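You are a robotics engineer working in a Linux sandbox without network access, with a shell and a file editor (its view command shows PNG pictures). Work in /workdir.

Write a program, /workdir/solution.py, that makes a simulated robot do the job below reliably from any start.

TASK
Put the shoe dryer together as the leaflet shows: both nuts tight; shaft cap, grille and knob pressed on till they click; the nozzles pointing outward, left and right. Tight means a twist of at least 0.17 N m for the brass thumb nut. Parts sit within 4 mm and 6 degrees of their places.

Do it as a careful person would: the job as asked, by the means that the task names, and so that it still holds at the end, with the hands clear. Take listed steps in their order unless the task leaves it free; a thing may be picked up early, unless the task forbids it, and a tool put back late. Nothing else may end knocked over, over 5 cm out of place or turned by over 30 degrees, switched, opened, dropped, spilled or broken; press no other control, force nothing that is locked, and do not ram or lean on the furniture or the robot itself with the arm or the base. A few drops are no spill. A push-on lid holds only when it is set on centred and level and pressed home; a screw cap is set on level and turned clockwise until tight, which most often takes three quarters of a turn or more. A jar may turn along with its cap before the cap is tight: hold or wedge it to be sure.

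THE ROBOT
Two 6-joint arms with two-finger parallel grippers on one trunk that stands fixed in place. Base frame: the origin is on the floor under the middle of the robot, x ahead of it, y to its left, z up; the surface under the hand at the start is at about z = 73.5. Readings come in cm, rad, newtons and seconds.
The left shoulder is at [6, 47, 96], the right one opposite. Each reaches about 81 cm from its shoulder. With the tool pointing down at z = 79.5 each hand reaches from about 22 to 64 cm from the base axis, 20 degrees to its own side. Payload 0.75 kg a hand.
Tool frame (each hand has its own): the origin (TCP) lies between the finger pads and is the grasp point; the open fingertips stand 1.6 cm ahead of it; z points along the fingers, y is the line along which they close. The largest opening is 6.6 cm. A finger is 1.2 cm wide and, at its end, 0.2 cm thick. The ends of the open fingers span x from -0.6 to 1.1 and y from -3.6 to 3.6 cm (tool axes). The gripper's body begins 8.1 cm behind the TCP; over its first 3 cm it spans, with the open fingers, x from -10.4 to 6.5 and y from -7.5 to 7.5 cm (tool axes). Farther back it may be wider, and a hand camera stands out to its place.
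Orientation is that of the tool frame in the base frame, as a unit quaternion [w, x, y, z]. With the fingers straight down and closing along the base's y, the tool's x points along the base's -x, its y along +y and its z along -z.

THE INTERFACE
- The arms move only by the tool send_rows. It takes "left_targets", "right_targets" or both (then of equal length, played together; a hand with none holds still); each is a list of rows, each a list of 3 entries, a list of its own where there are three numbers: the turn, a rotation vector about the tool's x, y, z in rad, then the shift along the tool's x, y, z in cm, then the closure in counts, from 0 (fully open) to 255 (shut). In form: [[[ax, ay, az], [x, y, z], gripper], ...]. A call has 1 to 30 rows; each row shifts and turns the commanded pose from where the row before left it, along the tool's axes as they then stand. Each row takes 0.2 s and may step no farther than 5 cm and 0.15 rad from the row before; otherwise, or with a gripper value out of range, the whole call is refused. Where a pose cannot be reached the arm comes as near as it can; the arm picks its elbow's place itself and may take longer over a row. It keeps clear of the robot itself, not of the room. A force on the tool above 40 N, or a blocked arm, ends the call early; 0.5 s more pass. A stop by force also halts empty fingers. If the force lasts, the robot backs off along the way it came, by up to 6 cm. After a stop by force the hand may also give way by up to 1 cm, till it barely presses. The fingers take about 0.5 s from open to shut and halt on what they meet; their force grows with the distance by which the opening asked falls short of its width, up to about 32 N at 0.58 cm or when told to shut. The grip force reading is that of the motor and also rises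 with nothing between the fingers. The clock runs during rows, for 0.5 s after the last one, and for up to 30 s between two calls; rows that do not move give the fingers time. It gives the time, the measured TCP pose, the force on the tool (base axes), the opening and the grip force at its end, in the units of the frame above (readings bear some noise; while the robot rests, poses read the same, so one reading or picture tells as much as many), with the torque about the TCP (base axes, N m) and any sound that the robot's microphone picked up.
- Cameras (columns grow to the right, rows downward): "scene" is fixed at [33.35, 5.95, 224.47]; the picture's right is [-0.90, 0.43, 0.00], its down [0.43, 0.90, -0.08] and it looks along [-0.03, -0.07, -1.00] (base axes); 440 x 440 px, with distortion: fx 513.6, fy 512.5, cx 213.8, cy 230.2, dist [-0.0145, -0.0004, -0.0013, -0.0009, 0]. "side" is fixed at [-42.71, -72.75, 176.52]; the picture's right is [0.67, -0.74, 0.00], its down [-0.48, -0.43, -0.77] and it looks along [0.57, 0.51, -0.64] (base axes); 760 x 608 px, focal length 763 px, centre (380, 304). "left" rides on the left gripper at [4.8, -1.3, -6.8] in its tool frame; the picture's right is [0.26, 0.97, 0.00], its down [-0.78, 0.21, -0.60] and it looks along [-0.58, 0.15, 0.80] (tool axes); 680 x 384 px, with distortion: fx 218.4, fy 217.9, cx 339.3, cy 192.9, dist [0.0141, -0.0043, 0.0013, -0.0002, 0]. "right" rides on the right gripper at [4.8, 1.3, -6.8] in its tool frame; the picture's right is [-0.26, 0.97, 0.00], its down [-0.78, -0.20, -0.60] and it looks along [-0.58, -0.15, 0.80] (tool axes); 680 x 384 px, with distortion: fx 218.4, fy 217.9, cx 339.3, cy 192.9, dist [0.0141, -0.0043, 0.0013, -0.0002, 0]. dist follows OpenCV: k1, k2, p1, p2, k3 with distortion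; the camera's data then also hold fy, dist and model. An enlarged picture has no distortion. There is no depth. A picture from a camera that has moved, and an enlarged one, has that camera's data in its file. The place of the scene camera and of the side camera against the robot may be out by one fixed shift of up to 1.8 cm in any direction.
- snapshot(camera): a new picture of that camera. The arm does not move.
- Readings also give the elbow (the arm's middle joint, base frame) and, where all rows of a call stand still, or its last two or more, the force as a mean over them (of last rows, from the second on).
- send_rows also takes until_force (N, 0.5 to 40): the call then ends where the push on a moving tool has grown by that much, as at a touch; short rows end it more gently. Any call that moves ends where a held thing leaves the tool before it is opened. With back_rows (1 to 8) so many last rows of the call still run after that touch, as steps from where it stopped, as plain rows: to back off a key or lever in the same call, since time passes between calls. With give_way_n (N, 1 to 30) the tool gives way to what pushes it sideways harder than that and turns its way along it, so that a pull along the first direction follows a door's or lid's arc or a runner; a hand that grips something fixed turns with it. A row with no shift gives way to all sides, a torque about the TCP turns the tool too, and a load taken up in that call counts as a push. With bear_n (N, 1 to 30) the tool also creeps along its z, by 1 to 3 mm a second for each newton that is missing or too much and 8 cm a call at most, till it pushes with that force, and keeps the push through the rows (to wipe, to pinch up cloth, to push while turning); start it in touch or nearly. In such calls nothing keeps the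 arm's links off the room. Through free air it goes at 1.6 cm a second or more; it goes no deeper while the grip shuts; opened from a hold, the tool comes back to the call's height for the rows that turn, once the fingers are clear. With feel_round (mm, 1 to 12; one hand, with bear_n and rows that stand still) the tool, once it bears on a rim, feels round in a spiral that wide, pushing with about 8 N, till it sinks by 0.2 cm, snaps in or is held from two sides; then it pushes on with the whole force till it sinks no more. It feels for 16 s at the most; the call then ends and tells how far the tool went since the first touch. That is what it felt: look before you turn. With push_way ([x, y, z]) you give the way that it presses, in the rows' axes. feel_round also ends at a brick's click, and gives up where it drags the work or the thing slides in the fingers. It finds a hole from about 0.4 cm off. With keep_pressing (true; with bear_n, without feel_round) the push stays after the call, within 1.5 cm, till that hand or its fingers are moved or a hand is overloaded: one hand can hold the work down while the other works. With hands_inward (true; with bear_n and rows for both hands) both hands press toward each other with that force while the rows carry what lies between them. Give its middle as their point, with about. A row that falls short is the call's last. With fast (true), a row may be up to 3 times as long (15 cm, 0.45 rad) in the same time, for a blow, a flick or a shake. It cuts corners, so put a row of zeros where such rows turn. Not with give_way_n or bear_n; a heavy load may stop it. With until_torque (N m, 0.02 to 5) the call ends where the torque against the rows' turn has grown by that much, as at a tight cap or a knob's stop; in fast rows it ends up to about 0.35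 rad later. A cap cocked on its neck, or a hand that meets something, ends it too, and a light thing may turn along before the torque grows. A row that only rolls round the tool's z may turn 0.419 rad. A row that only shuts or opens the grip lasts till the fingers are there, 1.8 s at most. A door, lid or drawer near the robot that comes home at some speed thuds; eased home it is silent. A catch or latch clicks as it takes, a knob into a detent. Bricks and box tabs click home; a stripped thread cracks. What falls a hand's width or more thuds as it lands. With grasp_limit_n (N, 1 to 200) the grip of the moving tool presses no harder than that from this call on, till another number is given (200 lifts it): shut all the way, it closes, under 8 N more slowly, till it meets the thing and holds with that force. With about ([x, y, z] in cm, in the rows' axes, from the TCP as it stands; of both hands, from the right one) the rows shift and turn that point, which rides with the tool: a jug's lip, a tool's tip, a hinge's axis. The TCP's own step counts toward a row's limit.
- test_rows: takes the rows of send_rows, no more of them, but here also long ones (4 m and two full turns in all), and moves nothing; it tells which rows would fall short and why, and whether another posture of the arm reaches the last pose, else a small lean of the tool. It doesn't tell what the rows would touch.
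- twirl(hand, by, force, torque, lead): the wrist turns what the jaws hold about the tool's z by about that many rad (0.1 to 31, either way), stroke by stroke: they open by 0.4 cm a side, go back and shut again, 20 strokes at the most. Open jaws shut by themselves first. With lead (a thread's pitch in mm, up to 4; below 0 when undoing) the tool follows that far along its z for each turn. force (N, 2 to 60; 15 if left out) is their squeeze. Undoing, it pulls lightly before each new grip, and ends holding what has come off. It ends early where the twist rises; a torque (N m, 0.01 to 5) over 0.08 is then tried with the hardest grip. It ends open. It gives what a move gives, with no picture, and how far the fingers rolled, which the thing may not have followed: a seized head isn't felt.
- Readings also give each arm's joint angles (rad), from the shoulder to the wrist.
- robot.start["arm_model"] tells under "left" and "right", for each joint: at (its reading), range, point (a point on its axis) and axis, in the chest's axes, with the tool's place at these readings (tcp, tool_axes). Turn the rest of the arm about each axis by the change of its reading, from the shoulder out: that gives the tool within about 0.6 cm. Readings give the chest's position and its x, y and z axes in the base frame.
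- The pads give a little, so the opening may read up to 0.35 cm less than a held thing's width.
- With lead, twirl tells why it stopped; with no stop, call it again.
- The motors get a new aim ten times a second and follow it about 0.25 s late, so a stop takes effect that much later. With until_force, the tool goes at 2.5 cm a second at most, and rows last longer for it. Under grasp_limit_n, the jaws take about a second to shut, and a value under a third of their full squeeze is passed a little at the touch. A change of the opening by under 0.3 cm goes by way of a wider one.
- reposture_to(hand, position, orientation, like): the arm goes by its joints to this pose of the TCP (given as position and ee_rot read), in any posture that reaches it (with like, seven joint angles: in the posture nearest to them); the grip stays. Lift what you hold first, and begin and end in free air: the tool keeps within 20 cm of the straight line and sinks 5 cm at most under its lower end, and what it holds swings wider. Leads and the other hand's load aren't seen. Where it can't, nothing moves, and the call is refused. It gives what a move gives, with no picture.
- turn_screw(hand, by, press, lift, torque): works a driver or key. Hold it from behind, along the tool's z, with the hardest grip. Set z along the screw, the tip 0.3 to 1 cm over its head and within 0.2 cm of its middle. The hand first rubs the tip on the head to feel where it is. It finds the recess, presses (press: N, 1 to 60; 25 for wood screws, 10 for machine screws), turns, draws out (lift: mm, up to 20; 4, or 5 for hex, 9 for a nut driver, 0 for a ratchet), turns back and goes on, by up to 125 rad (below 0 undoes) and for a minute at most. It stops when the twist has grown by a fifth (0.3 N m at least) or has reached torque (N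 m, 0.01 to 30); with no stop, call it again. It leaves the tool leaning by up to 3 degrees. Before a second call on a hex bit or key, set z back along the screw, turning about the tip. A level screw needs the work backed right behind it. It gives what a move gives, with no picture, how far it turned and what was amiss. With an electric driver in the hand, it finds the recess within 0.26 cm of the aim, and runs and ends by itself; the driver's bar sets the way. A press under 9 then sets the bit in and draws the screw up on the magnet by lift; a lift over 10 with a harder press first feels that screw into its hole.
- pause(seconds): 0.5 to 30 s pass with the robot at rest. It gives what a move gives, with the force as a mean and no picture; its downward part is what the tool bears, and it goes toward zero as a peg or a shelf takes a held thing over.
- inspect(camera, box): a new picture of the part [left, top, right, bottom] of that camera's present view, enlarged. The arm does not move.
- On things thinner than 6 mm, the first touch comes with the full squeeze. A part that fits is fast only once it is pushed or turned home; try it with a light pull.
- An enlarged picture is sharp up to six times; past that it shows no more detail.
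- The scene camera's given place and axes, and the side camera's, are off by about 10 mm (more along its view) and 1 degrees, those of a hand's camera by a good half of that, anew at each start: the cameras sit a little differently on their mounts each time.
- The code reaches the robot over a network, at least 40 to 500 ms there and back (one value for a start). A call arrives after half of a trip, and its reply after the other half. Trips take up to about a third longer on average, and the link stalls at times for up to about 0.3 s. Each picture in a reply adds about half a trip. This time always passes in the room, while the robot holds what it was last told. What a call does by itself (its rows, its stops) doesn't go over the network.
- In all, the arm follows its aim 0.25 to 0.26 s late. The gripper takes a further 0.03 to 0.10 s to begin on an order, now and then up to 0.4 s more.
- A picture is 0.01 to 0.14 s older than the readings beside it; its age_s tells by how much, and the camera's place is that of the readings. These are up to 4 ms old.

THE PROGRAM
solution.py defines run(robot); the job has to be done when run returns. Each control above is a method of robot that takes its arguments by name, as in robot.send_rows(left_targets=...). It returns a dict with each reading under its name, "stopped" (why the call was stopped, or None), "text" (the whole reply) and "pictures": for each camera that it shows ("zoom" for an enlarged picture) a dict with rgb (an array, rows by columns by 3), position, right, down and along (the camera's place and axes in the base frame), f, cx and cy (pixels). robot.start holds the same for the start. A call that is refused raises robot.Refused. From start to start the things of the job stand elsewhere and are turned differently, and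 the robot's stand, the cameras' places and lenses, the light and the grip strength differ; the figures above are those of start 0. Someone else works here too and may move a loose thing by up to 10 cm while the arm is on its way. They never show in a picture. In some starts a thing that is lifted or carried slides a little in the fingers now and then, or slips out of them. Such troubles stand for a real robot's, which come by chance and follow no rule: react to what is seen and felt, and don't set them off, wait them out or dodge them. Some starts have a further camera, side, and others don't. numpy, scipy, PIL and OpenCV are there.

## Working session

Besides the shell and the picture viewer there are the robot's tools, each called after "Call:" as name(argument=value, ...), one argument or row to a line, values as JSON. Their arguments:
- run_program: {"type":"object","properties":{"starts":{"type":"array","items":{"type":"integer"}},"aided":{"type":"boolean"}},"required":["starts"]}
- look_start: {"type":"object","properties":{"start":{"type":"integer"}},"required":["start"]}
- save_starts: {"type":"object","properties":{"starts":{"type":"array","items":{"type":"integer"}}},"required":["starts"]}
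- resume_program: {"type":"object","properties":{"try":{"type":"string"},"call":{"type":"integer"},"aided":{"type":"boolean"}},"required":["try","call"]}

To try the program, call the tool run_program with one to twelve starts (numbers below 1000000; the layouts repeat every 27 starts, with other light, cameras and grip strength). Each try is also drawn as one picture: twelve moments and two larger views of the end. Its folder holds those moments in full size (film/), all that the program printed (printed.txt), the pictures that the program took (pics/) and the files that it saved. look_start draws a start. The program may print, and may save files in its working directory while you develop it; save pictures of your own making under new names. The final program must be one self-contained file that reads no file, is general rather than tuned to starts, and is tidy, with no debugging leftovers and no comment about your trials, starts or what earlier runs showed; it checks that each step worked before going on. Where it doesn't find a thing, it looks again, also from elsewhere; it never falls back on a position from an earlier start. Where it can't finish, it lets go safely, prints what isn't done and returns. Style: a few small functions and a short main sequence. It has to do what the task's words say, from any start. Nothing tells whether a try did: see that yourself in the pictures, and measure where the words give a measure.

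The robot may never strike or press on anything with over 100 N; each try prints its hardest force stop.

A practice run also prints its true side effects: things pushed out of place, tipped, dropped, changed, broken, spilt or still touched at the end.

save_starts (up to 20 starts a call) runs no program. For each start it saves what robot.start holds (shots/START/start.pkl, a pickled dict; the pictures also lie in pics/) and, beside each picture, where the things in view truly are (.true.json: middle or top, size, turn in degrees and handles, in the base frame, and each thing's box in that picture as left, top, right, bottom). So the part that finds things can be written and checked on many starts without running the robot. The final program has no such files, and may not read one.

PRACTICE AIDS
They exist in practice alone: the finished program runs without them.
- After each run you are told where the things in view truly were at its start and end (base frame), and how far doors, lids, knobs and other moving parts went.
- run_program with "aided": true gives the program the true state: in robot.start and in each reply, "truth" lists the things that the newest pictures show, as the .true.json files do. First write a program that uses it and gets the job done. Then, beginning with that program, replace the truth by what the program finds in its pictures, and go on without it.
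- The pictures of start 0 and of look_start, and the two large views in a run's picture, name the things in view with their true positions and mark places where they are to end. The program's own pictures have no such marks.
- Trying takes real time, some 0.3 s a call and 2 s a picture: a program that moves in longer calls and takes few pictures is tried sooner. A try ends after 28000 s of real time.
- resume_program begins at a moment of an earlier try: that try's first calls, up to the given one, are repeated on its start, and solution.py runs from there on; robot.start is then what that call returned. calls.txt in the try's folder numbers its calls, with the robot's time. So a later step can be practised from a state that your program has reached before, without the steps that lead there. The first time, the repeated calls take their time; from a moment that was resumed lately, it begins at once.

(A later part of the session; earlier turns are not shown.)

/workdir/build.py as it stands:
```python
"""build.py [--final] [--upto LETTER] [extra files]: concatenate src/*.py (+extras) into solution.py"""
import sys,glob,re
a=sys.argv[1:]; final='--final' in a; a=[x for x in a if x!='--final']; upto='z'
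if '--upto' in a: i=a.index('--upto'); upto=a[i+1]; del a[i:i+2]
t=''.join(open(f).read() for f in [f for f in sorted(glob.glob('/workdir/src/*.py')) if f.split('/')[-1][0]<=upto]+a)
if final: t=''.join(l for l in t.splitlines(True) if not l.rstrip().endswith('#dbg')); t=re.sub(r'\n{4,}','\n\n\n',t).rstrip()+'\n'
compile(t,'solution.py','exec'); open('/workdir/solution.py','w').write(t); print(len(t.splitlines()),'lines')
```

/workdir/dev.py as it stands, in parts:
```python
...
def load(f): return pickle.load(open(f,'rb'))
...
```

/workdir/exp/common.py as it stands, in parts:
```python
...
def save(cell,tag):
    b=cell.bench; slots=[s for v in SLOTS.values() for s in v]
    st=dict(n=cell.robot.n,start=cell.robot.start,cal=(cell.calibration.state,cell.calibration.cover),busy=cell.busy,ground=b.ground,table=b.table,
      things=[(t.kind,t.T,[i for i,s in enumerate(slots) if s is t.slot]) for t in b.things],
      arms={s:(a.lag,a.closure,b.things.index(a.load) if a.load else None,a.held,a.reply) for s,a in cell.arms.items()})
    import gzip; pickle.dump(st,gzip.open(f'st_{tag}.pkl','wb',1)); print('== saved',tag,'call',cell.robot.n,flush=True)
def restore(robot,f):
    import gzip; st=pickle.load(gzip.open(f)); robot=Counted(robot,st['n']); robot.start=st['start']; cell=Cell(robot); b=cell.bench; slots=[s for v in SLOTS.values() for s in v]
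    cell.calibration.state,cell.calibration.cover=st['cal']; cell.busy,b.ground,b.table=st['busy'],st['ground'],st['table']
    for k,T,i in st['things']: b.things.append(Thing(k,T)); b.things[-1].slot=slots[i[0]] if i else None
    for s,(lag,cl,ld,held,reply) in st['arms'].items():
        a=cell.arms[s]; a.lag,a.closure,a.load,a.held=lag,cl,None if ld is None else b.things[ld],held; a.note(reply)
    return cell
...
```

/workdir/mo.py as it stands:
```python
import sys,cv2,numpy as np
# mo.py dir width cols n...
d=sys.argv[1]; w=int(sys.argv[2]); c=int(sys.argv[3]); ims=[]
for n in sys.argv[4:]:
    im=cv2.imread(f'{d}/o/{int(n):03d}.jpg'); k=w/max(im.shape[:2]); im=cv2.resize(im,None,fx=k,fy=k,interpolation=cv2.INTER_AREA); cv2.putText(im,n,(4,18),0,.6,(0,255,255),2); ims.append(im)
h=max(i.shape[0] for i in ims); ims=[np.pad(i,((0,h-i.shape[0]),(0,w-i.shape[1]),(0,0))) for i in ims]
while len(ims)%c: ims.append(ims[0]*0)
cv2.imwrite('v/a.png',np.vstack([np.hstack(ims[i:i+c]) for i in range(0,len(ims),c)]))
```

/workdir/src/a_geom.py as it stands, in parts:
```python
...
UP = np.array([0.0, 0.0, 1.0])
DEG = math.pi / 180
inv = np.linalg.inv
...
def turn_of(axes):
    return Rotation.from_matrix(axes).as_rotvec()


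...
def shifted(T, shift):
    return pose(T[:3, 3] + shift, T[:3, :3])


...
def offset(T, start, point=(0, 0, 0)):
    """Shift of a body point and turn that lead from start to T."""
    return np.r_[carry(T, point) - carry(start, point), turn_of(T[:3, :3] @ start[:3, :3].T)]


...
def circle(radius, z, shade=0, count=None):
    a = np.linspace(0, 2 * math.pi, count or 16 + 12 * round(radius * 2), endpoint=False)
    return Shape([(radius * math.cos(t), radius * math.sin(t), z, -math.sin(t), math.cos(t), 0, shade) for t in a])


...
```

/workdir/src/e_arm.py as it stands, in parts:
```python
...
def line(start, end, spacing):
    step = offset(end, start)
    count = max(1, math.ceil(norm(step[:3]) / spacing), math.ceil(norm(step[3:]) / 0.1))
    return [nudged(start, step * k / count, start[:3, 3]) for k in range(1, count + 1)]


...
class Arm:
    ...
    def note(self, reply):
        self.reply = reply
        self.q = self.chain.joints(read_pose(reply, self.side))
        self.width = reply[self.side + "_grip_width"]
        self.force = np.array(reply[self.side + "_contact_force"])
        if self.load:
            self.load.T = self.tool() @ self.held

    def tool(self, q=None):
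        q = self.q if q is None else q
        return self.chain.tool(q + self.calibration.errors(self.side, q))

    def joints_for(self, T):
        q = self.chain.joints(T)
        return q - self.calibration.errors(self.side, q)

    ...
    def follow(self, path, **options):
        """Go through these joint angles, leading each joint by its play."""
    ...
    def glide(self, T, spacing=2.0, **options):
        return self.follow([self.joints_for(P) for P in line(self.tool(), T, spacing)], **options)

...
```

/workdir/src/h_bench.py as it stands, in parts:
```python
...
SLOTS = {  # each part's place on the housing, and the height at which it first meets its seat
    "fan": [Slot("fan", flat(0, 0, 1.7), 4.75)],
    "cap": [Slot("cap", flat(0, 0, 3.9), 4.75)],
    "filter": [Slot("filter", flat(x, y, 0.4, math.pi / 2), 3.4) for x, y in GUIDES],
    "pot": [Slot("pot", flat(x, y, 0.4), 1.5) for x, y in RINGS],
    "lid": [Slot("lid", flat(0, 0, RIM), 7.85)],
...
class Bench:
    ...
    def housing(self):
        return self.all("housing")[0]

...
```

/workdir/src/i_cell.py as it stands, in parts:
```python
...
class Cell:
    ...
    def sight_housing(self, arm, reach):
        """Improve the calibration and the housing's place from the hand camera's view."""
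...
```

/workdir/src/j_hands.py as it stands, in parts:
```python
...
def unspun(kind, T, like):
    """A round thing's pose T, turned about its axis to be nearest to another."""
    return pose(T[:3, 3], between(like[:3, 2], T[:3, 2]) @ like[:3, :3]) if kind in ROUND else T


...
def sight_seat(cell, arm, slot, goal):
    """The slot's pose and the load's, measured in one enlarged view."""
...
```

```bash
cd /workdir; cat src/g_plan.py src/h_bench.py
```

```text
# ---------------------------------------------------------------- planning grips

Grip = collections.namedtuple("Grip", "width heights depth floor")
GRIPS = {  # what is pinched: its width, the heights to pinch at, how far out on the pads, the tips' lowest height
    "fan": Grip(5.4, [1.0], 0.9, 0.2),
    "cap": Grip(1.4, [0.75], 1.15, 0.25),
    "filter": Grip(0.8, [4.1], 0.8, 3.0),
    "pot": Grip(4.0, [2.9], 0.6, 1.5),
    "lid": Grip(5.1, [0.2], 1.45, 0.0),
    "nut": Grip(2.38, [0.5], 1.3, 0.15),
    "grille": Grip(5.6, [0.75], 1.25, 0.38),
    "knob": Grip(2.4, [0.8], 1.1, 0.25),
    "long tube": Grip(3.4, [10.3, 8.0, 5.0], 0.4, 1.0),
    "short tube": Grip(3.4, [4.6, 2.6], 0.4, 0.8),
    "nozzle": Grip(3.44, [1.5], 0.7, 0.25),
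}
WALL = Grip(0.4, [5.0], 0.6, 3.0)
PAD_MIDDLE = 0.38
DOWNWARD = about_y(math.pi)


class Thing:
    """A thing on the bench; slot is where it has been fitted."""

    def __init__(self, kind, T):
        self.kind, self.shape, self.T, self.slot = kind, SHAPES[kind], T, None

    def hulls(self, T=None):
        return [hull.moved(self.T if T is None else T) for hull in self.shape.hulls]

    def middle(self):
        return carry(self.T, self.shape.middle)


class Terrain:
    """A height map of the bench, widened by growing margins."""

    CELL, LOW, SIZE = 0.2, np.array([-4, -95]), np.array([520, 950])
    MARGINS = (0, 0.2, 0.4, 0.8, 1.2, 1.8, 2.6, 3.6)

    def __init__(self, ground, hulls):
        top = ground.copy()
        for hull in hulls:
            (i0, j0), (i1, j1) = self.cells(hull.corners.min(0)), self.cells(hull.corners.max(0)) + 1
            xy = self.LOW + self.CELL * (np.stack(np.mgrid[i0:i1, j0:j1], -1) + 0.5)
            planes = hull.planes[hull.planes[:, 2] > 0.05]
            roof = (-(xy @ planes[:, :2].T + planes[:, 3] - 0.1 * norm(planes[:, :2], axis=1)) / planes[:, 2]).min(-1)
            covered = np.zeros(roof.shape, np.uint8)
            cv2.fillConvexPoly(covered, cv2.convexHull((self.cells(hull.corners) - (i0, j0))[:, ::-1].astype(np.int32)), 1)
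            np.maximum(top[i0:i1, j0:j1], np.minimum(roof, hull.corners[:, 2].max()) * covered, out=top[i0:i1, j0:j1])
        self.levels = [top]
        for k in range(1, round(self.MARGINS[-1] / self.CELL) + 1):
            top = cv2.dilate(top, cv2.getStructuringElement(cv2.MORPH_CROSS if k % 2 else cv2.MORPH_RECT, (3, 3)))
            if round(k * self.CELL, 1) in self.MARGINS:
                self.levels.append(top)

    @classmethod
    def cells(cls, points):
        return np.clip(((points[..., :2] - cls.LOW) / cls.CELL).astype(int), 0, cls.SIZE - 1)

    def clearance(self, points):
        """The level room round each set of points; below zero where one lies in something."""
        index, z = self.cells(points) @ (self.SIZE[1], 1), points[..., 2]
        room = np.full(points.shape[:-2], -1.0)
        for margin, level in zip(self.MARGINS, self.levels):
            room[(z > level.take(index)).all(-1)] = margin
        return room


def carry_all(poses, points):
    return points @ np.swapaxes(poses[..., :3, :3], -1, -2) + poses[..., None, :3, 3]


def opening(kind, slack=1.8):
    return min(OPEN, GRIPS[kind].width + slack)


def pinch(grip, place, yaw, lean):
    """The tool's pose whose pads meet at place, leaning about the line along which they close."""
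    T = pose(place, about_z(yaw) @ about_y(lean) @ DOWNWARD) @ pose((-PAD_MIDDLE, 0, -grip.depth))
    return shifted(T, UP * max(0, grip.floor - carry(T, hand_points(grip.width)[:12])[:, 2].min()))


@functools.cache
def grips_of(kind):
    """Tool poses in the thing's frame: one row for each way to hold it, one column for each
    turn of the thing that makes no difference."""
    grip, shape = GRIPS[kind], SHAPES[kind]
    leans = np.array([0, 7, 15, 22, 30, 37, 44, 50, 57, 65, 75, 90]) * DEG
    places, yaws, turns = [(0, 0, z) for z in grip.heights], [0], range(0, 360, 12)
    if kind == "nozzle":
        yaws, turns = np.arange(0, 360, 15) * DEG, [0]
    elif kind == "filter":
        turns = [0, 180]
    elif kind == "lid":
        places, yaws, turns = [(0, k * 4.93, grip.heights[0]) for k in (-1, 1)], [0, math.pi], [0]
    grips = [pinch(grip, *way) for way in itertools.product(places, yaws, np.r_[leans, -leans[1:]])]
    skin = np.r_[hand_points(opening(kind))[:48], hand_points(grip.width + 0.3)[48:]]
    if kind != "lid":
        grips = [G for G in grips if min(hull.gap(carry(G, skin)).min() for hull in shape.hulls) > 0.15]
    return np.array([[flat(0, 0, 0, a * DEG) @ G for a in turns] for G in grips])


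def rests_of(kind, upright):
    """Attitudes in which a thing can be set down."""
    turns = [flat(0, 0, 0, a * DEG) for a in (range(0, 360, 45) if kind in ("nozzle", "filter", "lid") else [0])]
    downs = [] if upright else NOZZLE_DOWN[:2] if kind == "nozzle" else []
    return turns + [T @ pose(axes=between(np.array(down), -UP)) for T in turns for down in downs]


def backed(T, distance):
    return T @ pose((0, 0, -distance))


def efforts(chain, tools, terrain, width):
    """What it costs to go to these tool poses; infinite where they are out of reach or blocked."""
    cost = chain.strain(tools) + 2.5 * (1 + tools[..., 2, 2]) ** 0.5
    cost += 0.5 * chain.strain(tools + pose(3 * UP) - np.eye(4)).clip(0, 9)
    if terrain is not None:
        some = np.isfinite(cost)
        points = carry_all(tools[some], hand_points(width))
        points[:, 24:, 2] -= 0.4
        room = terrain.clearance(points)
        cost[some] += np.where(room < 0.2, np.inf, 1.5 / (room + 0.1).clip(0.1))
    return cost


def best_turns(chain, kind, T, terrain, slack=1.8):
    """For each grip of a thing at T: its least cost and the tool's pose for that."""
    tools = T @ grips_of(kind)
    cost = efforts(chain, tools, terrain, opening(kind, slack))
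    return cost.min(1), tools[np.arange(len(tools)), cost.argmin(1)]


# ---------------------------------------------------------------- planning moves

Slot = collections.namedtuple("Slot", "kind place rim")
SLOTS = {  # each part's place on the housing, and the height at which it first meets its seat
    "fan": [Slot("fan", flat(0, 0, 1.7), 4.75)],
    "cap": [Slot("cap", flat(0, 0, 3.9), 4.75)],
    "filter": [Slot("filter", flat(x, y, 0.4, math.pi / 2), 3.4) for x, y in GUIDES],
    "pot": [Slot("pot", flat(x, y, 0.4), 1.5) for x, y in RINGS],
    "lid": [Slot("lid", flat(0, 0, RIM), 7.85)],
    "nut": [Slot("nut", flat(x, y, DECK), 7.85) for x, y in STUDS],
    "grille": [Slot("grille", flat(0, 0, DECK - 0.28), DECK)],
    "knob": [Slot("knob", flat(*TIMER, 6.5), 7.3)],
    "tube": [Slot("long tube" if y > 0 else "short tube", flat(x, y, DECK), 8.6) for x, y in SPIGOTS],
    "nozzle": [Slot("nozzle", flat(x, y, z, math.pi * (x < 0)), z + SPIGOT)
               for x, y in SPIGOTS for z in [DECK + (12.2 if y > 0 else 6.2)]],
}
Move = collections.namedtuple("Move", "cost thing side pick goal final")
NO_MOVE = Move(np.inf, None, None, None, None, False)


def cheapest(moves):
    return min(moves, key=lambda move: move.cost, default=NO_MOVE)


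def box_gaps(T, points):
    """How far the points lie outside the footprint of a housing at T."""
    local = abs((points - T[..., None, :2, 3]) @ T[..., :2, :2]) - (13.5, 7.5)
    return norm(np.maximum(local, 0), axis=-1) + np.minimum(local.max(-1), 0)


class Bench:
    """What stands where, and how it can be moved."""

    def __init__(self, chains):
        self.chains, self.things, self.reserved = chains, [], []
        self.ground, self.table = np.full(Terrain.SIZE, TABLE - 0.1, np.float32), np.zeros(Terrain.SIZE, bool)
        self.grid = table_grid(Terrain.CELL, *[(a + 0.1, a + Terrain.CELL * n) for a, n in zip(Terrain.LOW, Terrain.SIZE)])

    def all(self, kind):
        return [thing for thing in self.things if thing.kind == kind]

    def loose(self, kind=None):
        return [t for t in self.things if t.kind in GRIPS and t.slot is None and kind in (None, t.kind)]

    @property
    def housing(self):
        return self.all("housing")[0]

    def furnish(self):
        """Add the filters' stand, and lift the nozzles that stand on the rack."""
        filters = self.all("filter")
        if len(filters) == 2 and not self.all("stand") and norm(filters[0].middle() - filters[1].middle()) < 6:
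            x, y, _ = (filters[0].middle() + filters[1].middle()) / 2
            self.things.append(Thing("stand", flat(x, y, TABLE, yaw_of(filters[0].T))))
        for rack, nozzle in itertools.product(self.all("rack"), self.loose("nozzle")):
            if norm(carry(rack.T, at_height(PEGS, 0)) - nozzle.T[:3, 3], axis=1).min() < 1.5 and nozzle.T[2, 2] > 0.98:
                nozzle.T[2, 3] = TABLE + 0.8

    def terrain(self, *without):
        return Terrain(self.ground, PLATFORM.hulls + [h for t in self.things if t not in without for h in t.hulls()])

    def options(self, kind, T, terrain, slack=1.8):
        return {side: best_turns(chain, kind, T, terrain, slack) for side, chain in self.chains.items()}

    def seatings(self, kind, goal, terrain):
        """Per arm, the cost of seating a part with each grip. A nut has to be held straight."""
        leans = np.degrees(np.arccos(-grips_of(kind)[:, 0, 2, 2].clip(-1, 1)))
        extra = np.where(leans > 8, np.inf, leans / 4) if kind == "nut" else leans / 60
        return {side: cost + extra for side, (cost, _) in self.options(kind, goal, terrain, 0.9).items()}

    def joined(self, thing, picks, puts, goal, final):
        moves = []
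        for side, (cost, tools) in picks.items():
            best = np.argmin(cost + puts[side])
            moves.append(Move(cost[best] + puts[side][best], thing, side, tools[best], goal, final))
        return cheapest(moves)

    def direct(self, thing, goal, terrain):
        return self.joined(thing, self.options(thing.kind, thing.T, terrain),
                           self.seatings(thing.kind, goal, terrain), goal, True)

    def free_spots(self, thing, terrain, shun):
        """Roomy places on the table within easy reach, with what speaks against each."""
        bare = (terrain.levels[0] < TABLE) & self.table
        for T in self.reserved:
            bare &= box_gaps(T, self.grid[..., :2]) > 1.5
        room = Terrain.CELL * cv2.distanceTransform(bare.astype(np.uint8), cv2.DIST_L2, 3)[::8, ::8]
        places = self.grid[::8, ::8]
        room = room - norm(thing.shape.corners[:, :2], axis=1).max()
        far = np.min([norm(places - chain.shoulder, axis=2) for chain in self.chains.values()], 0)
        cost = 6 / room.clip(0.1, 6) + 0.15 * np.maximum(far - 60, 0) + 0.3 * np.maximum(27 - places[..., 0], 0)
        cost[(room < 1.0) | (abs(places[..., 1]) > 54) | (far > 72)] = np.inf
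        for place in shun:
            cost += 0.5 * np.maximum(16 - norm(places[..., :2] - place[:2], axis=2), 0)
        while np.isfinite(cost.min()):
            best = np.unravel_index(cost.argmin(), cost.shape)
            yield cost[best], places[best]
            cost[norm(places - places[best], axis=2) < 6] = np.inf

    def detour(self, thing, goals, terrain, shun=()):
        """The best move to a spot on the table from which the thing can go on to one of the goals."""
        kind, moves = thing.kind, []
        picks = self.options(kind, thing.T, terrain)
        if not any(np.isfinite(cost).any() for cost, _ in picks.values()):
            return NO_MOVE
        seats = [self.seatings(kind, goal, terrain) for goal in goals]
        for against, place in itertools.islice(self.free_spots(thing, terrain, shun), 24 if kind != "nozzle" else 9):
            for rest in rests_of(kind, thing.T[2, 2] > 0.9):
                T = resting(kind, shifted(rest, place), 0)
                puts = {side: cost for side, (cost, _) in self.options(kind, T, terrain).items()}
                move = self.joined(thing, picks, puts, T, False)
                onward = min((puts[side] + seat[side]).min() for side in SIDES for seat in seats)
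                moves.append(move._replace(cost=move.cost + against + min(onward, 30 - 5 * T[2, 2])))
        return cheapest(moves)

    def goals(self, kind):
        base = self.reserved[-1] if self.reserved else self.housing.T
        return [base @ slot.place for slots in SLOTS.values() for slot in slots if slot.kind == kind]

    def blocker(self, thing, goal, spared):
        """A loose thing that is in the way of picking this one up, or of seating it."""
        def possible(without):
            terrain = self.terrain(thing, *without)
            picks = self.options(thing.kind, thing.T, terrain)
            seats = [np.zeros(1)] if goal is None else self.seatings(thing.kind, goal, terrain).values()
            return min(cost.min() for cost, _ in picks.values()) + min(cost.min() for cost in seats) < 22

        ends = [thing.middle()] + ([] if goal is None else [goal[:3, 3]])
        others = sorted((t for t in self.loose() if t not in spared and t.kind not in ("lid", "filter")),
                        key=lambda t: min(norm(t.middle() - end) for end in ends))[:8]
        if possible([]) or not possible(others):
            return None
        return next((t for t in others if possible([t])), None) or next(
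            t for k, t in enumerate(others) if possible(others[:k + 1]))

    def aside(self, thing, shun, spared=()):
        """The next move toward getting a thing out of the way."""
        move = self.detour(thing, self.goals(thing.kind), self.terrain(thing), shun)
        other = None if move.cost < np.inf or len(spared) > 3 else self.blocker(thing, None, [thing, *spared])
        return self.aside(other, [thing.middle(), *shun], [thing, *spared]) if other else move

    def next_move(self, slot):
        """The next move toward filling a slot."""
        goal, things = self.housing.T @ slot.place, self.loose(slot.kind)
        move = cheapest(self.direct(thing, goal, self.terrain(thing)) for thing in things)
        if move.cost < 15:
            return move
        staged = cheapest(self.detour(thing, [goal], self.terrain(thing)) for thing in things)
        if move.cost < np.inf or staged.cost < 25:
            return move if move.cost < staged.cost + 3 else staged
        for thing in things:
            other = self.blocker(thing, goal, [thing])
            aside = self.aside(other, [thing.middle(), goal[:3, 3]], [thing]) if other else NO_MOVE
            if aside.cost < np.inf:
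                return aside
        return staged

    def handiness(self, T):
        """How hard the stiff jobs are with the housing at T."""
        total = 0
        for slot in SLOTS["filter"] + SLOTS["lid"] + SLOTS["nut"]:
            seats = self.seatings(slot.kind, T @ slot.place, None)
            sides = SIDES if slot.kind == "nut" else self.fetchers[slot.kind]
            total += min(seats[side].min() for side in sides)
        return total

    def tugs(self, T, terrain):
        """The best way to slide the housing to T by the wall that leads."""
        way = self.housing.T[:3, :3].T @ (T[:3, 3] - self.housing.T[:3, 3])
        reach = abs(way[:2]) / (13.3, 7.3)
        place = np.clip(way[:2] / reach.max(), (-13.3, -5.3) if reach[0] > reach[1] else (-11.3, -7.3), None)
        place = np.minimum(place, (13.3, 5.3) if reach[0] > reach[1] else (11.3, 7.3))
        yaws = np.array([0, math.pi]) + math.pi / 2 * (reach[0] > reach[1])
        grips = np.array([pinch(WALL, (*place, WALL.heights[0]), yaw, lean * DEG) for yaw in yaws for lean in range(-50, 51, 10)])
        moves = []
        for side, chain in self.chains.items():
            cost = efforts(chain, self.housing.T @ grips, terrain, 2.2) + efforts(chain, T @ grips, None, 2.2)
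            moves.append(Move(cost.min(), self.housing, side, self.housing.T @ grips[cost.argmin()], T, False))
        return cheapest(moves)

    def swept(self, T):
        return [shifted(self.housing.T, k * (T - self.housing.T)[:3, 3]) for k in np.linspace(0, 1, 9)]

    def in_path(self, T, points):
        gaps = box_gaps(np.array(self.swept(T)), points[:, :2]).min(1)
        return gaps[1:].min() < min(gaps[0] - 0.1, 1.5)

    def best_site(self):
        """Where the housing should stand so that the arms can do every step."""
        start = self.housing.T
        fixed = self.terrain(*self.loose(), *self.all("stand"))
        self.fetchers = {kind: [side for side, (cost, _) in self.options(kind, self.all(kind)[0].T, fixed).items()
                                if cost.min() < 8] or SIDES for kind in ("filter", "lid")}
        clutter = self.grid[::3, ::3][((self.ground > TABLE + 1) | ~self.table)[::3, ::3]]
        clutter = clutter[norm(clutter - start[:3, 3], axis=1) < 45]
        outlines = {t: carry(t.T, np.r_[t.shape.corners, t.shape.edges[::2, :3]]) for t in self.things if t is not self.housing}
        sites = [(self.handiness(start), start)]
        for dx, dy in itertools.product(np.arange(-24, 4, 1.5), np.arange(-18, 24, 1.5)):
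            T = shifted(start, (dx, dy, 0))
            cost = 2 + 0.05 * math.hypot(dx, dy) + (self.handiness(T) if math.hypot(dx, dy) > 2 else np.inf)
            if cost < np.inf and not self.in_path(T, clutter):
                cost += sum(np.inf if t.kind not in GRIPS or t.kind in ("lid", "filter") else 2.5
                            for t, points in outlines.items() if self.in_path(T, points))
                sites.append((cost, T))
        sites = sorted((site for site in sites if site[0] < np.inf), key=lambda site: site[0])[:25]
        ranked = [(cost + (0 if T is start else 0.3 * self.tugs(T, fixed).cost), T) for cost, T in sites]
        return min(((cost + self.shut_in(T), T) for cost, T in sorted(ranked, key=lambda s: s[0])[:8]),
                   key=lambda site: site[0], default=(0, start))[1]

    def shut_in(self, T):
        """A penalty for loose things that a housing at T would keep from being picked up."""
        hulls = [h for t in self.all("rack") for h in t.hulls()] + self.housing.hulls(T)
        terrain = Terrain(self.ground, PLATFORM.hulls + hulls)
        near = [t for t in self.loose() if 1.5 < box_gaps(T, t.middle()[None, :2])[0] < 14 and t.T[0, 3] > T[0, 3]]
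        costs = [min(cost.min() for cost, _ in self.options(t.kind, t.T, terrain).values()) for t in near]
        return sum(np.clip(cost - 5, 0, 25) for cost in costs)
```

```bash
cd /workdir; rm -f v/a.png; python mo.py runs/013_start19 700 2 47 49 62 64 65 50
```

```text
(no output)
```

View /workdir/v/a.png

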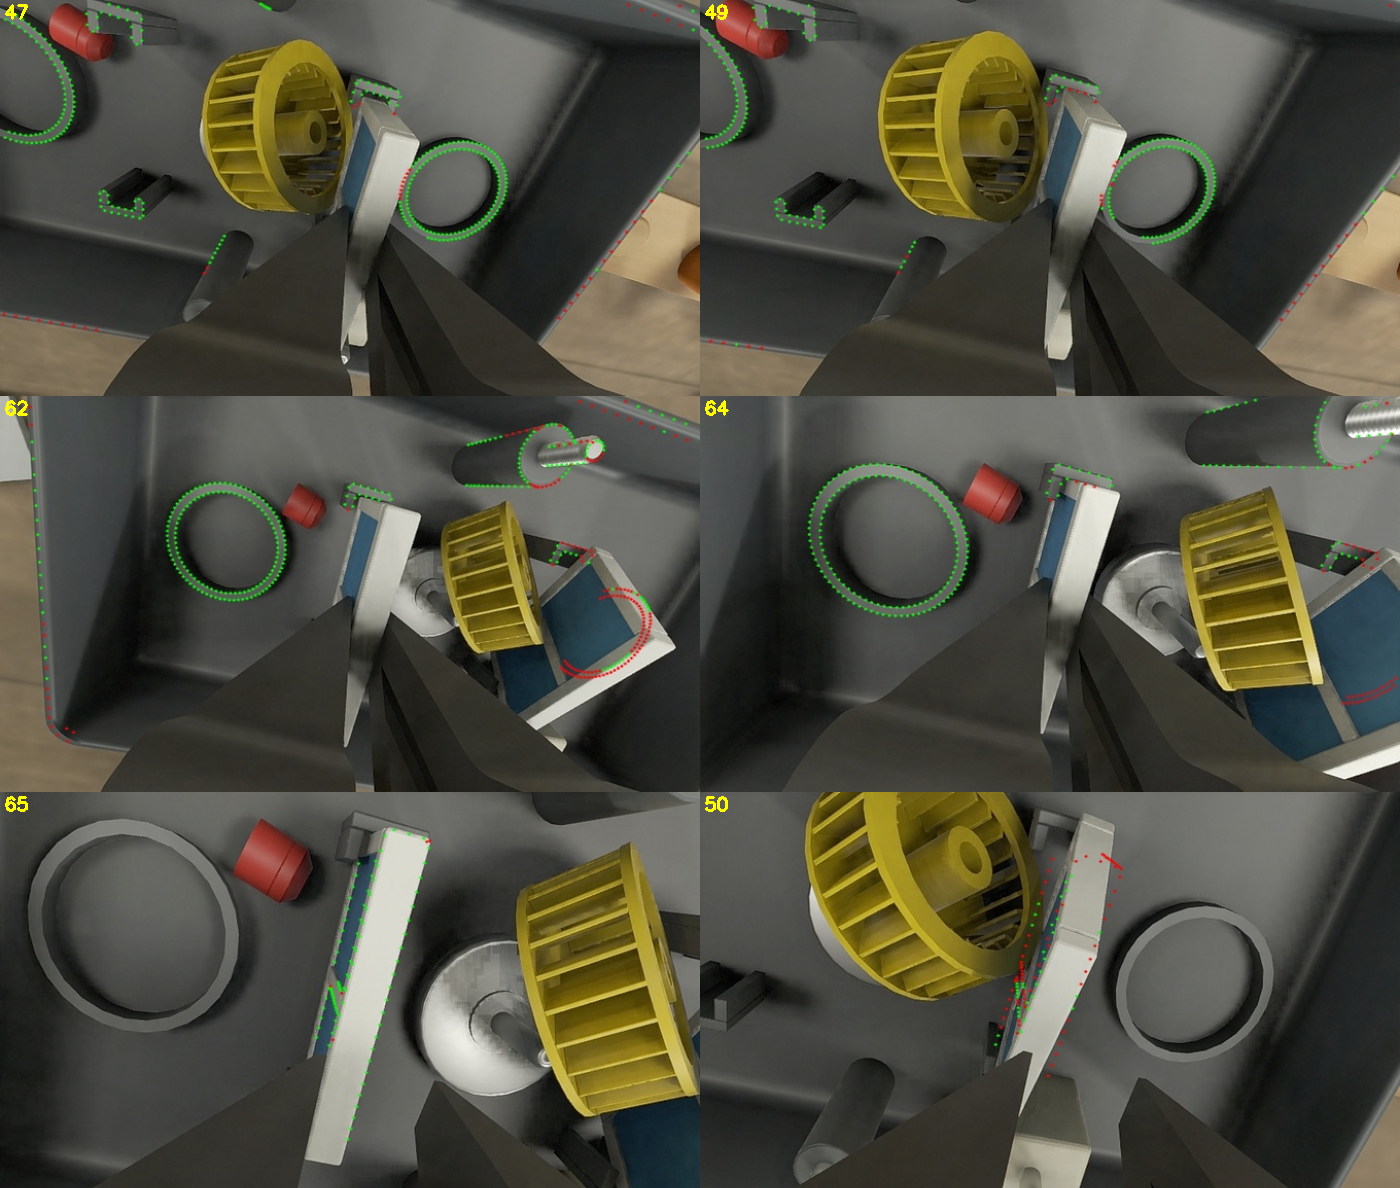

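```bash
cd /workdir; cat > exp/e5.py <<'E'
@logged
def run(robot):
    cell=restore(robot,'/workdir/runs/013_start19/st_hover_fan.pkl'); arm=cell.arms['left']; slot=SLOTS['fan'][0]
    lift=slot.rim-slot.place[2,3]
    cell.sight_housing(arm,1.0)
    goal=unspun(slot.kind,cell.bench.housing.T@slot.place,arm.load.T)
    for h in (1.2,0.5):
        goal=sight_seat(cell,arm,slot,goal)
        arm.glide(shifted(goal,UP*(lift+h))@inv(arm.held),0.7)
    goal=sight_seat(cell,arm,slot,goal)
    def at(h,d=(0,0)): return shifted(goal,np.r_[d,lift+h])@inv(arm.held)
    def miss(): return (offset(arm.load.T,goal)-np.r_[0,0,lift,0,0,0])*np.r_[1,1,1,[1/DEG]*3]
    for sp in (.5,.25,.1):
        for k in range(6):
            arm.glide(at(1.4),.5); a=miss()
            arm.glide(at(.6),sp); b=miss(); arm.glide(at(.2),sp); print('sp',sp,a[:3],b[:3],miss(),arm.lag/DEG)
    rng=np.random.default_rng(0)
    for k in range(24):
        d=rng.uniform(-.2,.2,2)
        arm.glide(at(1.2,d),.5); arm.glide(at(.1,d),.2); a=miss()
        arm.follow([arm.joints_for(shifted(arm.tool(),-UP*z)) for z in (.1,.2,.3,.4,.5)]); b=miss()
        print('probe',d,a[:3],b[:3],arm.force,'IN' if b[2]<-.25 else '')
        arm.glide(shifted(arm.tool(),UP*.8),.4)
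    sight_seat(cell,arm,slot,goal)
    for d in ((.25,0),(0,.25),(-.25,0),(0,-.25)):
        arm.glide(at(1.2,d),.5); arm.glide(at(.1,d),.2); a=miss()
        t=arm.reply['clock']
        r=robot.send_rows(left_targets=[[[0,0,0],[0,0,0],arm.closure]]*2,bear_n=6,feel_round=5,push_way=(arm.chain.tool(arm.q)[:3,:3].T@-UP).tolist()); arm.note(r)
        print('feel',d,a[:3],miss(),arm.force,r['clock']-t,r['stopped'],[l for l in r['text'].splitlines() if 'touch' in l])
        sight_seat(cell,arm,slot,goal)
        arm.lag=np.zeros(6)
        arm.glide(shifted(arm.tool(),UP*(1.5-miss()[2])),.5)
        print('  up',miss())
        here=arm.chain.tool(arm.q)
E
python build.py exp/common.py exp/e5.py
```

```text
1737 lines
```

Call:
resume_program(
  try="013_start19",
  call=41,
)

```text
start 19: the program ran to its end; ended at 385 s after 177 calls; force stops 0; side effects: sd fan is still touched; picture: runs/014_start19/film.png
truly, at the start (base frame, cm): dryer housing middle [39.0, 6.5, 77.5], turned -90.0 degrees; yellow fan wheel middle [22.0, 19.4, 74.6], turned 95.0 degrees; blue filter middle [23.8, 40.2, 76.5], turned 3.0 degrees; green charcoal pot middle [22.0, 50.1, 75.6], turned 126.0 degrees; blue filter middle [24.0, 35.8, 76.5], turned 3.0 degrees; green charcoal pot middle [54.5, 6.5, 75.6], turned -73.0 degrees; dryer lid middle [42.3, 38.9, 74.8], turned -71.0 degrees; long air tube middle [50.2, -23.3, 80.6], turned 29.0 degrees; orange nozzle middle [53.0, -17.9, 75.0], turned -11.0 degrees; long air tube middle [21.3, -23.0, 80.6], turned 34.0 degrees; orange nozzle middle [37.3, -18.6, 77.9], turned 176.0 degrees; short air tube middle [28.6, -30.4, 77.6], turned -152.0 degrees; orange nozzle middle [36.8, -25.6, 77.9], turned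 176.0 degrees; short air tube middle [56.2, -10.5, 77.6], turned -103.0 degrees; orange nozzle middle [46.2, -39.9, 77.1], turned -20.0 degrees; red shaft cap middle [20.3, -5.8, 74.2], turned 94.0 degrees
truly, at the end (base frame, cm): dryer housing middle [38.6, 6.9, 77.5], turned -90.0 degrees; yellow fan wheel middle [39.6, 7.1, 79.8], turned -87.0 degrees; blue filter middle [23.8, 40.2, 76.5], turned 3.0 degrees; green charcoal pot middle [22.0, 50.1, 75.6], turned 126.0 degrees; blue filter middle [24.0, 35.8, 76.5], turned 3.0 degrees; green charcoal pot middle [54.5, 6.5, 75.6], turned -73.0 degrees; dryer lid middle [42.3, 38.9, 74.8], turned -71.0 degrees; long air tube middle [50.2, -23.3, 80.6], turned 29.0 degrees; orange nozzle middle [53.0, -17.9, 75.0], turned -11.0 degrees; long air tube middle [21.3, -23.0, 80.6], turned 34.0 degrees; orange nozzle middle [37.3, -18.6, 77.9], turned 176.0 degrees; short air tube middle [28.6, -30.4, 77.6], turned -152.0 degrees; orange nozzle middle [36.8, -25.6, 77.9], turned 176.0 degrees; short air tube middle [56.2, -10.5, 77.6], turned -103.0 degrees; orange nozzle middle [46.2, -39.9, 77.1], turned -20.0 degrees; red shaft cap middle [20.3, -5.8, 74.2], turned 94.0 degrees
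```

```bash
cd /workdir; grep -v '\[o0' runs/014_start19/log.txt
```

```text
  housing 0.65 615 [0.35 0.08 0.06] [-0.1   0.9   0.48]
  hold 0.74 247 5.26 [ 0.02  0.    0.01  0.09 -0.15 -0.02]
  seat 0.71 470 [ 0.04 -0.01  0.05] load off [-0.56 -0.18  5.92  0.05 -1.04 -0.08]
  hold 0.76 247 5.24 [ 0.   -0.   -0.01 -0.03 -0.01  0.01]
  seat 0.73 419 [-0.1  -0.06 -0.06] load off [-0.08 -0.13  4.3  -0.14  0.06  0.02]
  hold 0.77 247 5.24 [-0.    0.    0.   -0.04 -0.    0.01]
  seat 0.7 396 [-0.07 -0.12 -0.01] load off [ 0.13  0.19  3.57  0.32 -0.13 -0.29]
sp 0.5 [-0.12  0.23  0.89] [ 0.01 -0.11  0.96] [ 0.    0.07  0.02  0.28 -0.11 -0.22] [-0.05  1.12  0.35 -0.01 -0.26  0.03]
sp 0.5 [-0.08 -0.11  1.41] [ 0.04 -0.04  0.8 ] [-0.1   0.12  0.1   0.27  0.23  0.14] [-0.02  1.12  0.24  0.04 -0.33  0.2 ]
sp 0.5 [-0.08  0.22  0.99] [ 0.15 -0.25  0.98] [ 0.    0.05  0.23 -0.03 -0.22 -0.47] [-0.06  1.12  0.06  0.09  0.03 -0.16]
sp 0.5 [-0.21  0.17  0.84] [ 0.1  -0.17  1.03] [ 0.13 -0.04  0.26  0.07 -0.23 -0.21] [-0.05  1.12  0.45  0.05 -0.33 -0.2 ]
sp 0.5 [-0.19  0.12  1.02] [ 0.28 -0.15  1.14] [ 0.03 -0.08  0.22 -0.29 -0.1  -0.01] [-0.02  1.12  0.35 -0.18  0.01 -0.2 ]
sp 0.5 [-0.15  0.08  0.93] [ 0.2  -0.04  1.05] [-0.02 -0.03  0.13  0.05  0.23  0.14] [-0.11  1.12  0.45 -0.11 -0.33  0.08]
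sp 0.25 [-0.1   0.1   1.17] [ 0.18 -0.15  0.96] [ 0.    0.04  0.08  0.1  -0.1   0.46] [-0.11  1.12 -0.36 -0.14  0.16  0.2 ]
sp 0.25 [-0.2   0.05  1.09] [ 0.07 -0.08  0.9 ] [ 0.05 -0.05  0.18  0.04 -0.11  0.02] [-0.01  0.99  0.45  0.05 -0.33 -0.09]
sp 0.25 [-0.17  0.17  1.04] [ 0.21 -0.21  1.  ] [ 0.08  0.01  0.13  0.   -0.21  0.34] [-0.08  1.12  0.43 -0.2  -0.15  0.2 ]
sp 0.25 [-0.18  0.18  0.94] [ 0.16 -0.16  1.03] [ 0.1  -0.05  0.34 -0.2  -0.22  0.23] [-0.08  1.12  0.44 -0.28 -0.2   0.12]
sp 0.25 [-0.07  0.11  1.  ] [ 0.1  -0.28  0.82] [ 0.22 -0.08  0.68 -0.29 -0.57 -0.11] [-0.11  1.12  0.45 -0.02 -0.29 -0.19]
sp 0.25 [-0.04  0.09  1.07] [ 0.05 -0.16  0.94] [-0.08  0.04  0.18  0.07  0.11 -0.21] [-0.02  1.12  0.32  0.16 -0.33 -0.2 ]
sp 0.1 [-0.01  0.07  1.05] [ 0.12 -0.22  0.96] [ 0.   -0.05  0.36 -0.3  -0.11  0.11] [-0.02  1.12  0.24  0.25 -0.1  -0.12]
sp 0.1 [-0.08  0.19  1.07] [ 0.03 -0.1   0.83] [ 0.24 -0.19  0.39 -0.35 -0.44  0.46] [-0.04  1.11  0.45  0.07 -0.33  0.2 ]
sp 0.1 [-0.02  0.11  1.08] [ 0.02 -0.16  1.  ] [-0.05  0.14  0.    0.3   0.01 -0.33] [-0.02  1.12  0.2   0.09 -0.21 -0.2 ]
sp 0.1 [-0.13  0.17  1.08] [ 0.12 -0.16  0.86] [-0.05  0.07  0.17 -0.06  0.01 -0.12] [-0.1   1.12  0.08  0.28 -0.07 -0.17]
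sp 0.1 [-0.11  0.27  1.02] [ 0.09 -0.14  0.98] [ 0.14 -0.23  0.34 -0.53 -0.33 -0.02] [-0.14  1.12  0.45  0.28 -0.33 -0.2 ]
sp 0.1 [0.01 0.07 1.07] [ 0.17 -0.28  0.97] [-0.01 -0.1   0.42 -0.28 -0.11 -0.11] [-0.06  1.12  0.38  0.05 -0.23  0.09]
probe [ 0.05 -0.09] [ 0.19 -0.27  0.54] [ 0.22 -0.29  0.03] [ 0.9 -1.2  6.8] 
probe [-0.18 -0.19] [-0.16 -0.29  0.47] [-0.16 -0.31  0.04] [ 0.4 -0.2  5.5] 
probe [0.13 0.17] [ 0.44 -0.02  0.53] [0.39 0.02 0.02] [1.1 0.1 3.6] 
probe [0.04 0.09] [ 0.28 -0.19  0.68] [ 0.28 -0.25  0.18] [ 0.6 -0.9  0.3] 
probe [0.02 0.17] [ 0.21 -0.07  0.51] [ 0.13 -0.03  0.04] [-2.2  2.4  3.5] 
probe [ 0.13 -0.2 ] [ 0.19 -0.41  0.37] [ 0.18 -0.45  0.05] [-0.1  0.2  7.2] 
probe [ 0.14 -0.19] [ 0.29 -0.33  0.31] [ 0.27 -0.35  0.04] [ 0.8 -0.3  4.1] 
probe [ 0.09 -0.13] [ 0.19 -0.14  0.46] [ 0.13 -0.08  0.02] [0.3 0.5 9. ] 
probe [0.15 0.02] [ 0.41 -0.31  0.68] [ 0.38 -0.24  0.07] [-0.2 -1.3  1.3] 
probe [-0.08 -0.03] [ 0.02 -0.2   0.51] [ 0.01 -0.24  0.05] [ 1.2 -0.4  1.1] 
probe [-0.19 -0.15] [-0.04 -0.3   0.56] [-0.04 -0.29  0.  ] [-0.1 -0.3  5.7] 
probe [0.07 0.06] [0.27 0.14 0.35] [0.28 0.1  0.01] [-0.6  1.1  7.5] 
probe [ 0.05 -0.05] [ 0.19 -0.23  0.44] [ 0.11 -0.12  0.02] [ 0.1  2.3 12.9] 
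probe [0.2  0.19] [ 0.55 -0.08  0.74] [ 0.56 -0.06  0.22] [ 1.  -0.6  0.8] 
probe [0.07 0.06] [-0.01 -0.08  0.33] [-0.   -0.09  0.03] [-0.4  1.1  6.2] 
probe [ 0.08 -0.04] [ 0.01 -0.34  0.42] [ 0.04 -0.31  0.03] [ 0.9 -0.7  8.9] 
probe [-0.15  0.09] [-0.13  0.1   0.13] [-0.08  0.05  0.02] [ 0.9 -0.4  7. ] 
probe [ 0.01 -0.08] [ 0.16 -0.36  0.67] [ 0.15 -0.32  0.14] [ 0.9 -1.3  1.6] 
probe [-0.01  0.16] [0.2  0.16 0.24] [ 0.23  0.08 -0.02] [-2.6  2.   5.7] 
probe [ 0.17 -0.06] [ 0.36 -0.17  0.4 ] [ 0.32 -0.13  0.01] [-2.1  1.7  5.8] 
probe [ 0.03 -0.07] [ 0.13 -0.18  0.46] [ 0.1  -0.16 -0.01] [-0.4  0.   9.8] 
probe [ 0.04 -0.06] [ 0.19 -0.14  0.43] [ 0.21 -0.2   0.03] [0.8 0.6 7. ] 
probe [-0.04  0.16] [-0.03  0.09  0.48] [ 0.14  0.04 -0.03] [ 0.6 -0.6  2.4] 
probe [-0.11  0.05] [-0.06 -0.08  0.33] [-0.03 -0.13  0.02] [-0.6  2.5  6.5] 
  hold 0.77 246 5.23 [ 0.01 -0.   -0.01  0.08  0.14 -0.02]
  seat 0.73 410 [-0.11 -0.09 -0.08] load off [ 0.02  0.03  3.47  0.15  0.21 -0.3 ]
feel (0.25, 0) [ 0.49 -0.06  0.6 ] [ 0.08  0.07 -2.99 -0.33 -0.27 -0.5 ] [-1.6  3.1  3.2] 13.199999999999989 stopped in row 2 (left hand): it sank and bears again, or is held from two sides; the commanded pose is now the measured one ['the left tool went since the first touch: [-0.43, 0.21, -3.03]']
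  hold 0.63 242 5.22 [ 0.02 -0.   -0.02  0.18  1.66 -0.06]
  seat 0.63 402 [-0.09 -0.07 -0.05] load off [ 0.14  0.14  0.13 -0.03  1.41 -0.39]
  up [-0.06  0.28  0.99  0.26  1.9  -0.38]
feel (0, 0.25) [0.05 0.18 0.39] [-0.04  0.32 -3.    0.18 -0.46 -1.78] [ 6.1 -4.9  6.5] 19.5 None ['the left tool went since the first touch: [-0.08, 0.21, -0.03]']
  hold 0.64 245 5.25 [ 0.   -0.01 -0.02  0.14  0.01 -0.05]
  seat 0.62 378 [-0.19  0.06 -0.04] load off [ 0.14  0.26  0.11  0.22 -0.41 -1.79]
  up [-0.64  0.81  0.54  1.01  0.63 -1.88]
feel (-0.25, 0) [-0.31 -0.16  0.24] [ 0.38  0.69  0.   -0.21 -0.    0.16] [-2.6  4.2  6.2] 10.599999999999966 None ['the left tool went since the first touch: [0.63, 0.91, -0.02]']
  hold 0.76 245 5.25 [-0.    0.   -0.    0.03 -0.01 -0.01]
  seat 0.7 343 [-0.49  0.31 -0.05] load off [ 0.86  0.37  3.11 -0.05 -0.07  0.01]
  up [0.34 0.81 0.27 0.36 0.41 0.26]
feel (0, -0.25) [ 0.06 -0.21  0.02] [ 0.81  0.49  0.01  0.16 -0.16 -0.11] [-5.3  5.7  7.4] 9.799999999999955 None ['the left tool went since the first touch: [0.74, 0.75, 0.01]']
  hold 0.74 245 5.25 [ 0.01 -0.01 -0.01  0.09  0.44 -0.03]
  seat 0.7 342 [-0.47  0.26 -0.04] load off [ 1.26  0.23  3.11  0.37  0.22 -0.28]
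  up [0.65 0.69 0.2  1.04 1.04 0.15]
```

```bash
cd /workdir; cat > exp/e6.py <<'E'
@logged
def run(robot):
    cell=restore(robot,'/workdir/runs/013_start19/st_hover_fan.pkl'); arm=cell.arms['left']
    arm.glide(shifted(arm.tool(),UP*3))
    cmd=arm.q+arm.lag; rec=[]
    def go(d,n=1):
        nonlocal cmd
        rows=[]
        for k in range(n):
            step=inv(arm.chain.tool(cmd))@arm.chain.tool(cmd+d/n); cmd=cmd+d/n
            rows.append([turn_of(step[:3,:3]).tolist(),step[:3,3].tolist(),arm.closure])
        r=robot.send_rows(left_targets=rows); arm.note(r); rec.append(np.r_[cmd,arm.q,r['left_joint angles'],r['clock'],arm.force,r['left_position']])
    size=np.array([.04,.12,.08,.07,.07,.07])*DEG
    for s,n in ((1,20),(-1,40),(1,40),(-1,20)):
        for k in range(n): go(s*size)
    for k in range(6): go(0*size)
    for s,n in ((1,7),(-1,14),(1,14),(-1,7)):
        for k in range(n): go(3*s*size)
    for s,n in ((1,7),(-1,14),(1,14),(-1,7)):
        for k in range(n): go(3*s*size,4)
    np.save('rec.npy',rec)
E
python build.py exp/common.py exp/e6.py
```

```text
1724 lines
```

Call:
resume_program(
  try="013_start19",
  call=41,
)

```text
start 19: the program ran to its end; ended at 300 s after 211 calls; force stops 0; side effects: sd fan is still touched; picture: runs/015_start19/film.png
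truly, at the start (base frame, cm): dryer housing middle [39.0, 6.5, 77.5], turned -90.0 degrees; yellow fan wheel middle [22.0, 19.4, 74.6], turned 95.0 degrees; blue filter middle [23.8, 40.2, 76.5], turned 3.0 degrees; green charcoal pot middle [22.0, 50.1, 75.6], turned 126.0 degrees; blue filter middle [24.0, 35.8, 76.5], turned 3.0 degrees; green charcoal pot middle [54.5, 6.5, 75.6], turned -73.0 degrees; dryer lid middle [42.3, 38.9, 74.8], turned -71.0 degrees; long air tube middle [50.2, -23.3, 80.6], turned 29.0 degrees; orange nozzle middle [53.0, -17.9, 75.0], turned -11.0 degrees; long air tube middle [21.3, -23.0, 80.6], turned 34.0 degrees; orange nozzle middle [37.3, -18.6, 77.9], turned 176.0 degrees; short air tube middle [28.6, -30.4, 77.6], turned -152.0 degrees; orange nozzle middle [36.8, -25.6, 77.9], turned 176.0 degrees; short air tube middle [56.2, -10.5, 77.6], turned -103.0 degrees; orange nozzle middle [46.2, -39.9, 77.1], turned -20.0 degrees; red shaft cap middle [20.3, -5.8, 74.2], turned 94.0 degrees
truly, at the end (base frame, cm): dryer housing middle [39.0, 6.5, 77.5], turned -90.0 degrees; yellow fan wheel middle [38.5, 6.4, 85.5], turned -88.0 degrees; blue filter middle [23.8, 40.2, 76.5], turned 3.0 degrees; green charcoal pot middle [22.0, 50.1, 75.6], turned 126.0 degrees; blue filter middle [24.0, 35.8, 76.5], turned 3.0 degrees; green charcoal pot middle [54.5, 6.5, 75.6], turned -73.0 degrees; dryer lid middle [42.3, 38.9, 74.8], turned -71.0 degrees; long air tube middle [50.2, -23.3, 80.6], turned 29.0 degrees; orange nozzle middle [53.0, -17.9, 75.0], turned -11.0 degrees; long air tube middle [21.3, -23.0, 80.6], turned 34.0 degrees; orange nozzle middle [37.3, -18.6, 77.9], turned 176.0 degrees; short air tube middle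 [28.6, -30.4, 77.6], turned -152.0 degrees; orange nozzle middle [36.8, -25.6, 77.9], turned 176.0 degrees; short air tube middle [56.2, -10.5, 77.6], turned -103.0 degrees; orange nozzle middle [46.2, -39.9, 77.1], turned -20.0 degrees; red shaft cap middle [20.3, -5.8, 74.2], turned 94.0 degrees
```

```bash
cd /workdir; rm -f v/a.png; python -c "import matplotlib; print(matplotlib.__version__)"; cat > pl.py <<'E'
import numpy as np,cv2
def panel(series,w=660,h=300,title='',xs=None):
    im=np.full((h,w,3),255,'u1'); cols=[(255,0,0),(0,0,255),(0,150,0),(0,0,0),(200,0,200),(0,160,200)]
    xs=xs or [np.arange(len(s)) for s in series]
    lo=min(np.min(s) for s in series); hi=max(np.max(s) for s in series)+1e-9; xl=min(np.min(x) for x in xs); xh=max(np.max(x) for x in xs)
    Y=lambda v:(h-10-(v-lo)/(hi-lo)*(h-30)); X=lambda v:45+(v-xl)/(xh-xl)*(w-55)
    for v in np.linspace(lo,hi,6): cv2.line(im,(45,int(Y(v))),(w,int(Y(v))),(225,225,225)); cv2.putText(im,'%.2f'%v,(0,int(Y(v))+4),0,.4,(0,0,0))
    for s,x,c in zip(series,xs,cols):
        p=np.c_[X(np.array(x)),Y(np.array(s))].astype(int); cv2.polylines(im,[p],False,c,1,cv2.LINE_AA)
        for a in p: cv2.circle(im,tuple(map(int,a)),1,c,-1)
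    cv2.putText(im,title,(50,14),0,.5,(0,0,0)); return im
def grid(ims,c): cv2.imwrite('v/a.png',np.vstack([np.hstack(ims[i:i+c]) for i in range(0,len(ims),c)]))
E
python - <<'E'
import numpy as np,glob
from pl import *
r=np.load(sorted(glob.glob('runs/*/rec.npy'))[-1]); D=180/np.pi
grid([panel([(r[:,j]-r[0,6+j])*D,(r[:,6+j]-r[0,6+j])*D,(r[:,j]-r[:,6+j])*D],title=str(j)) for j in range(6)],2)
E
```

```text
Traceback (most recent call last):
  File "<string>", line 1, in <module>
    import matplotlib; print(matplotlib.__version__)
    ^^^^^^^^^^^^^^^^^
ModuleNotFoundError: No module named 'matplotlib'
```

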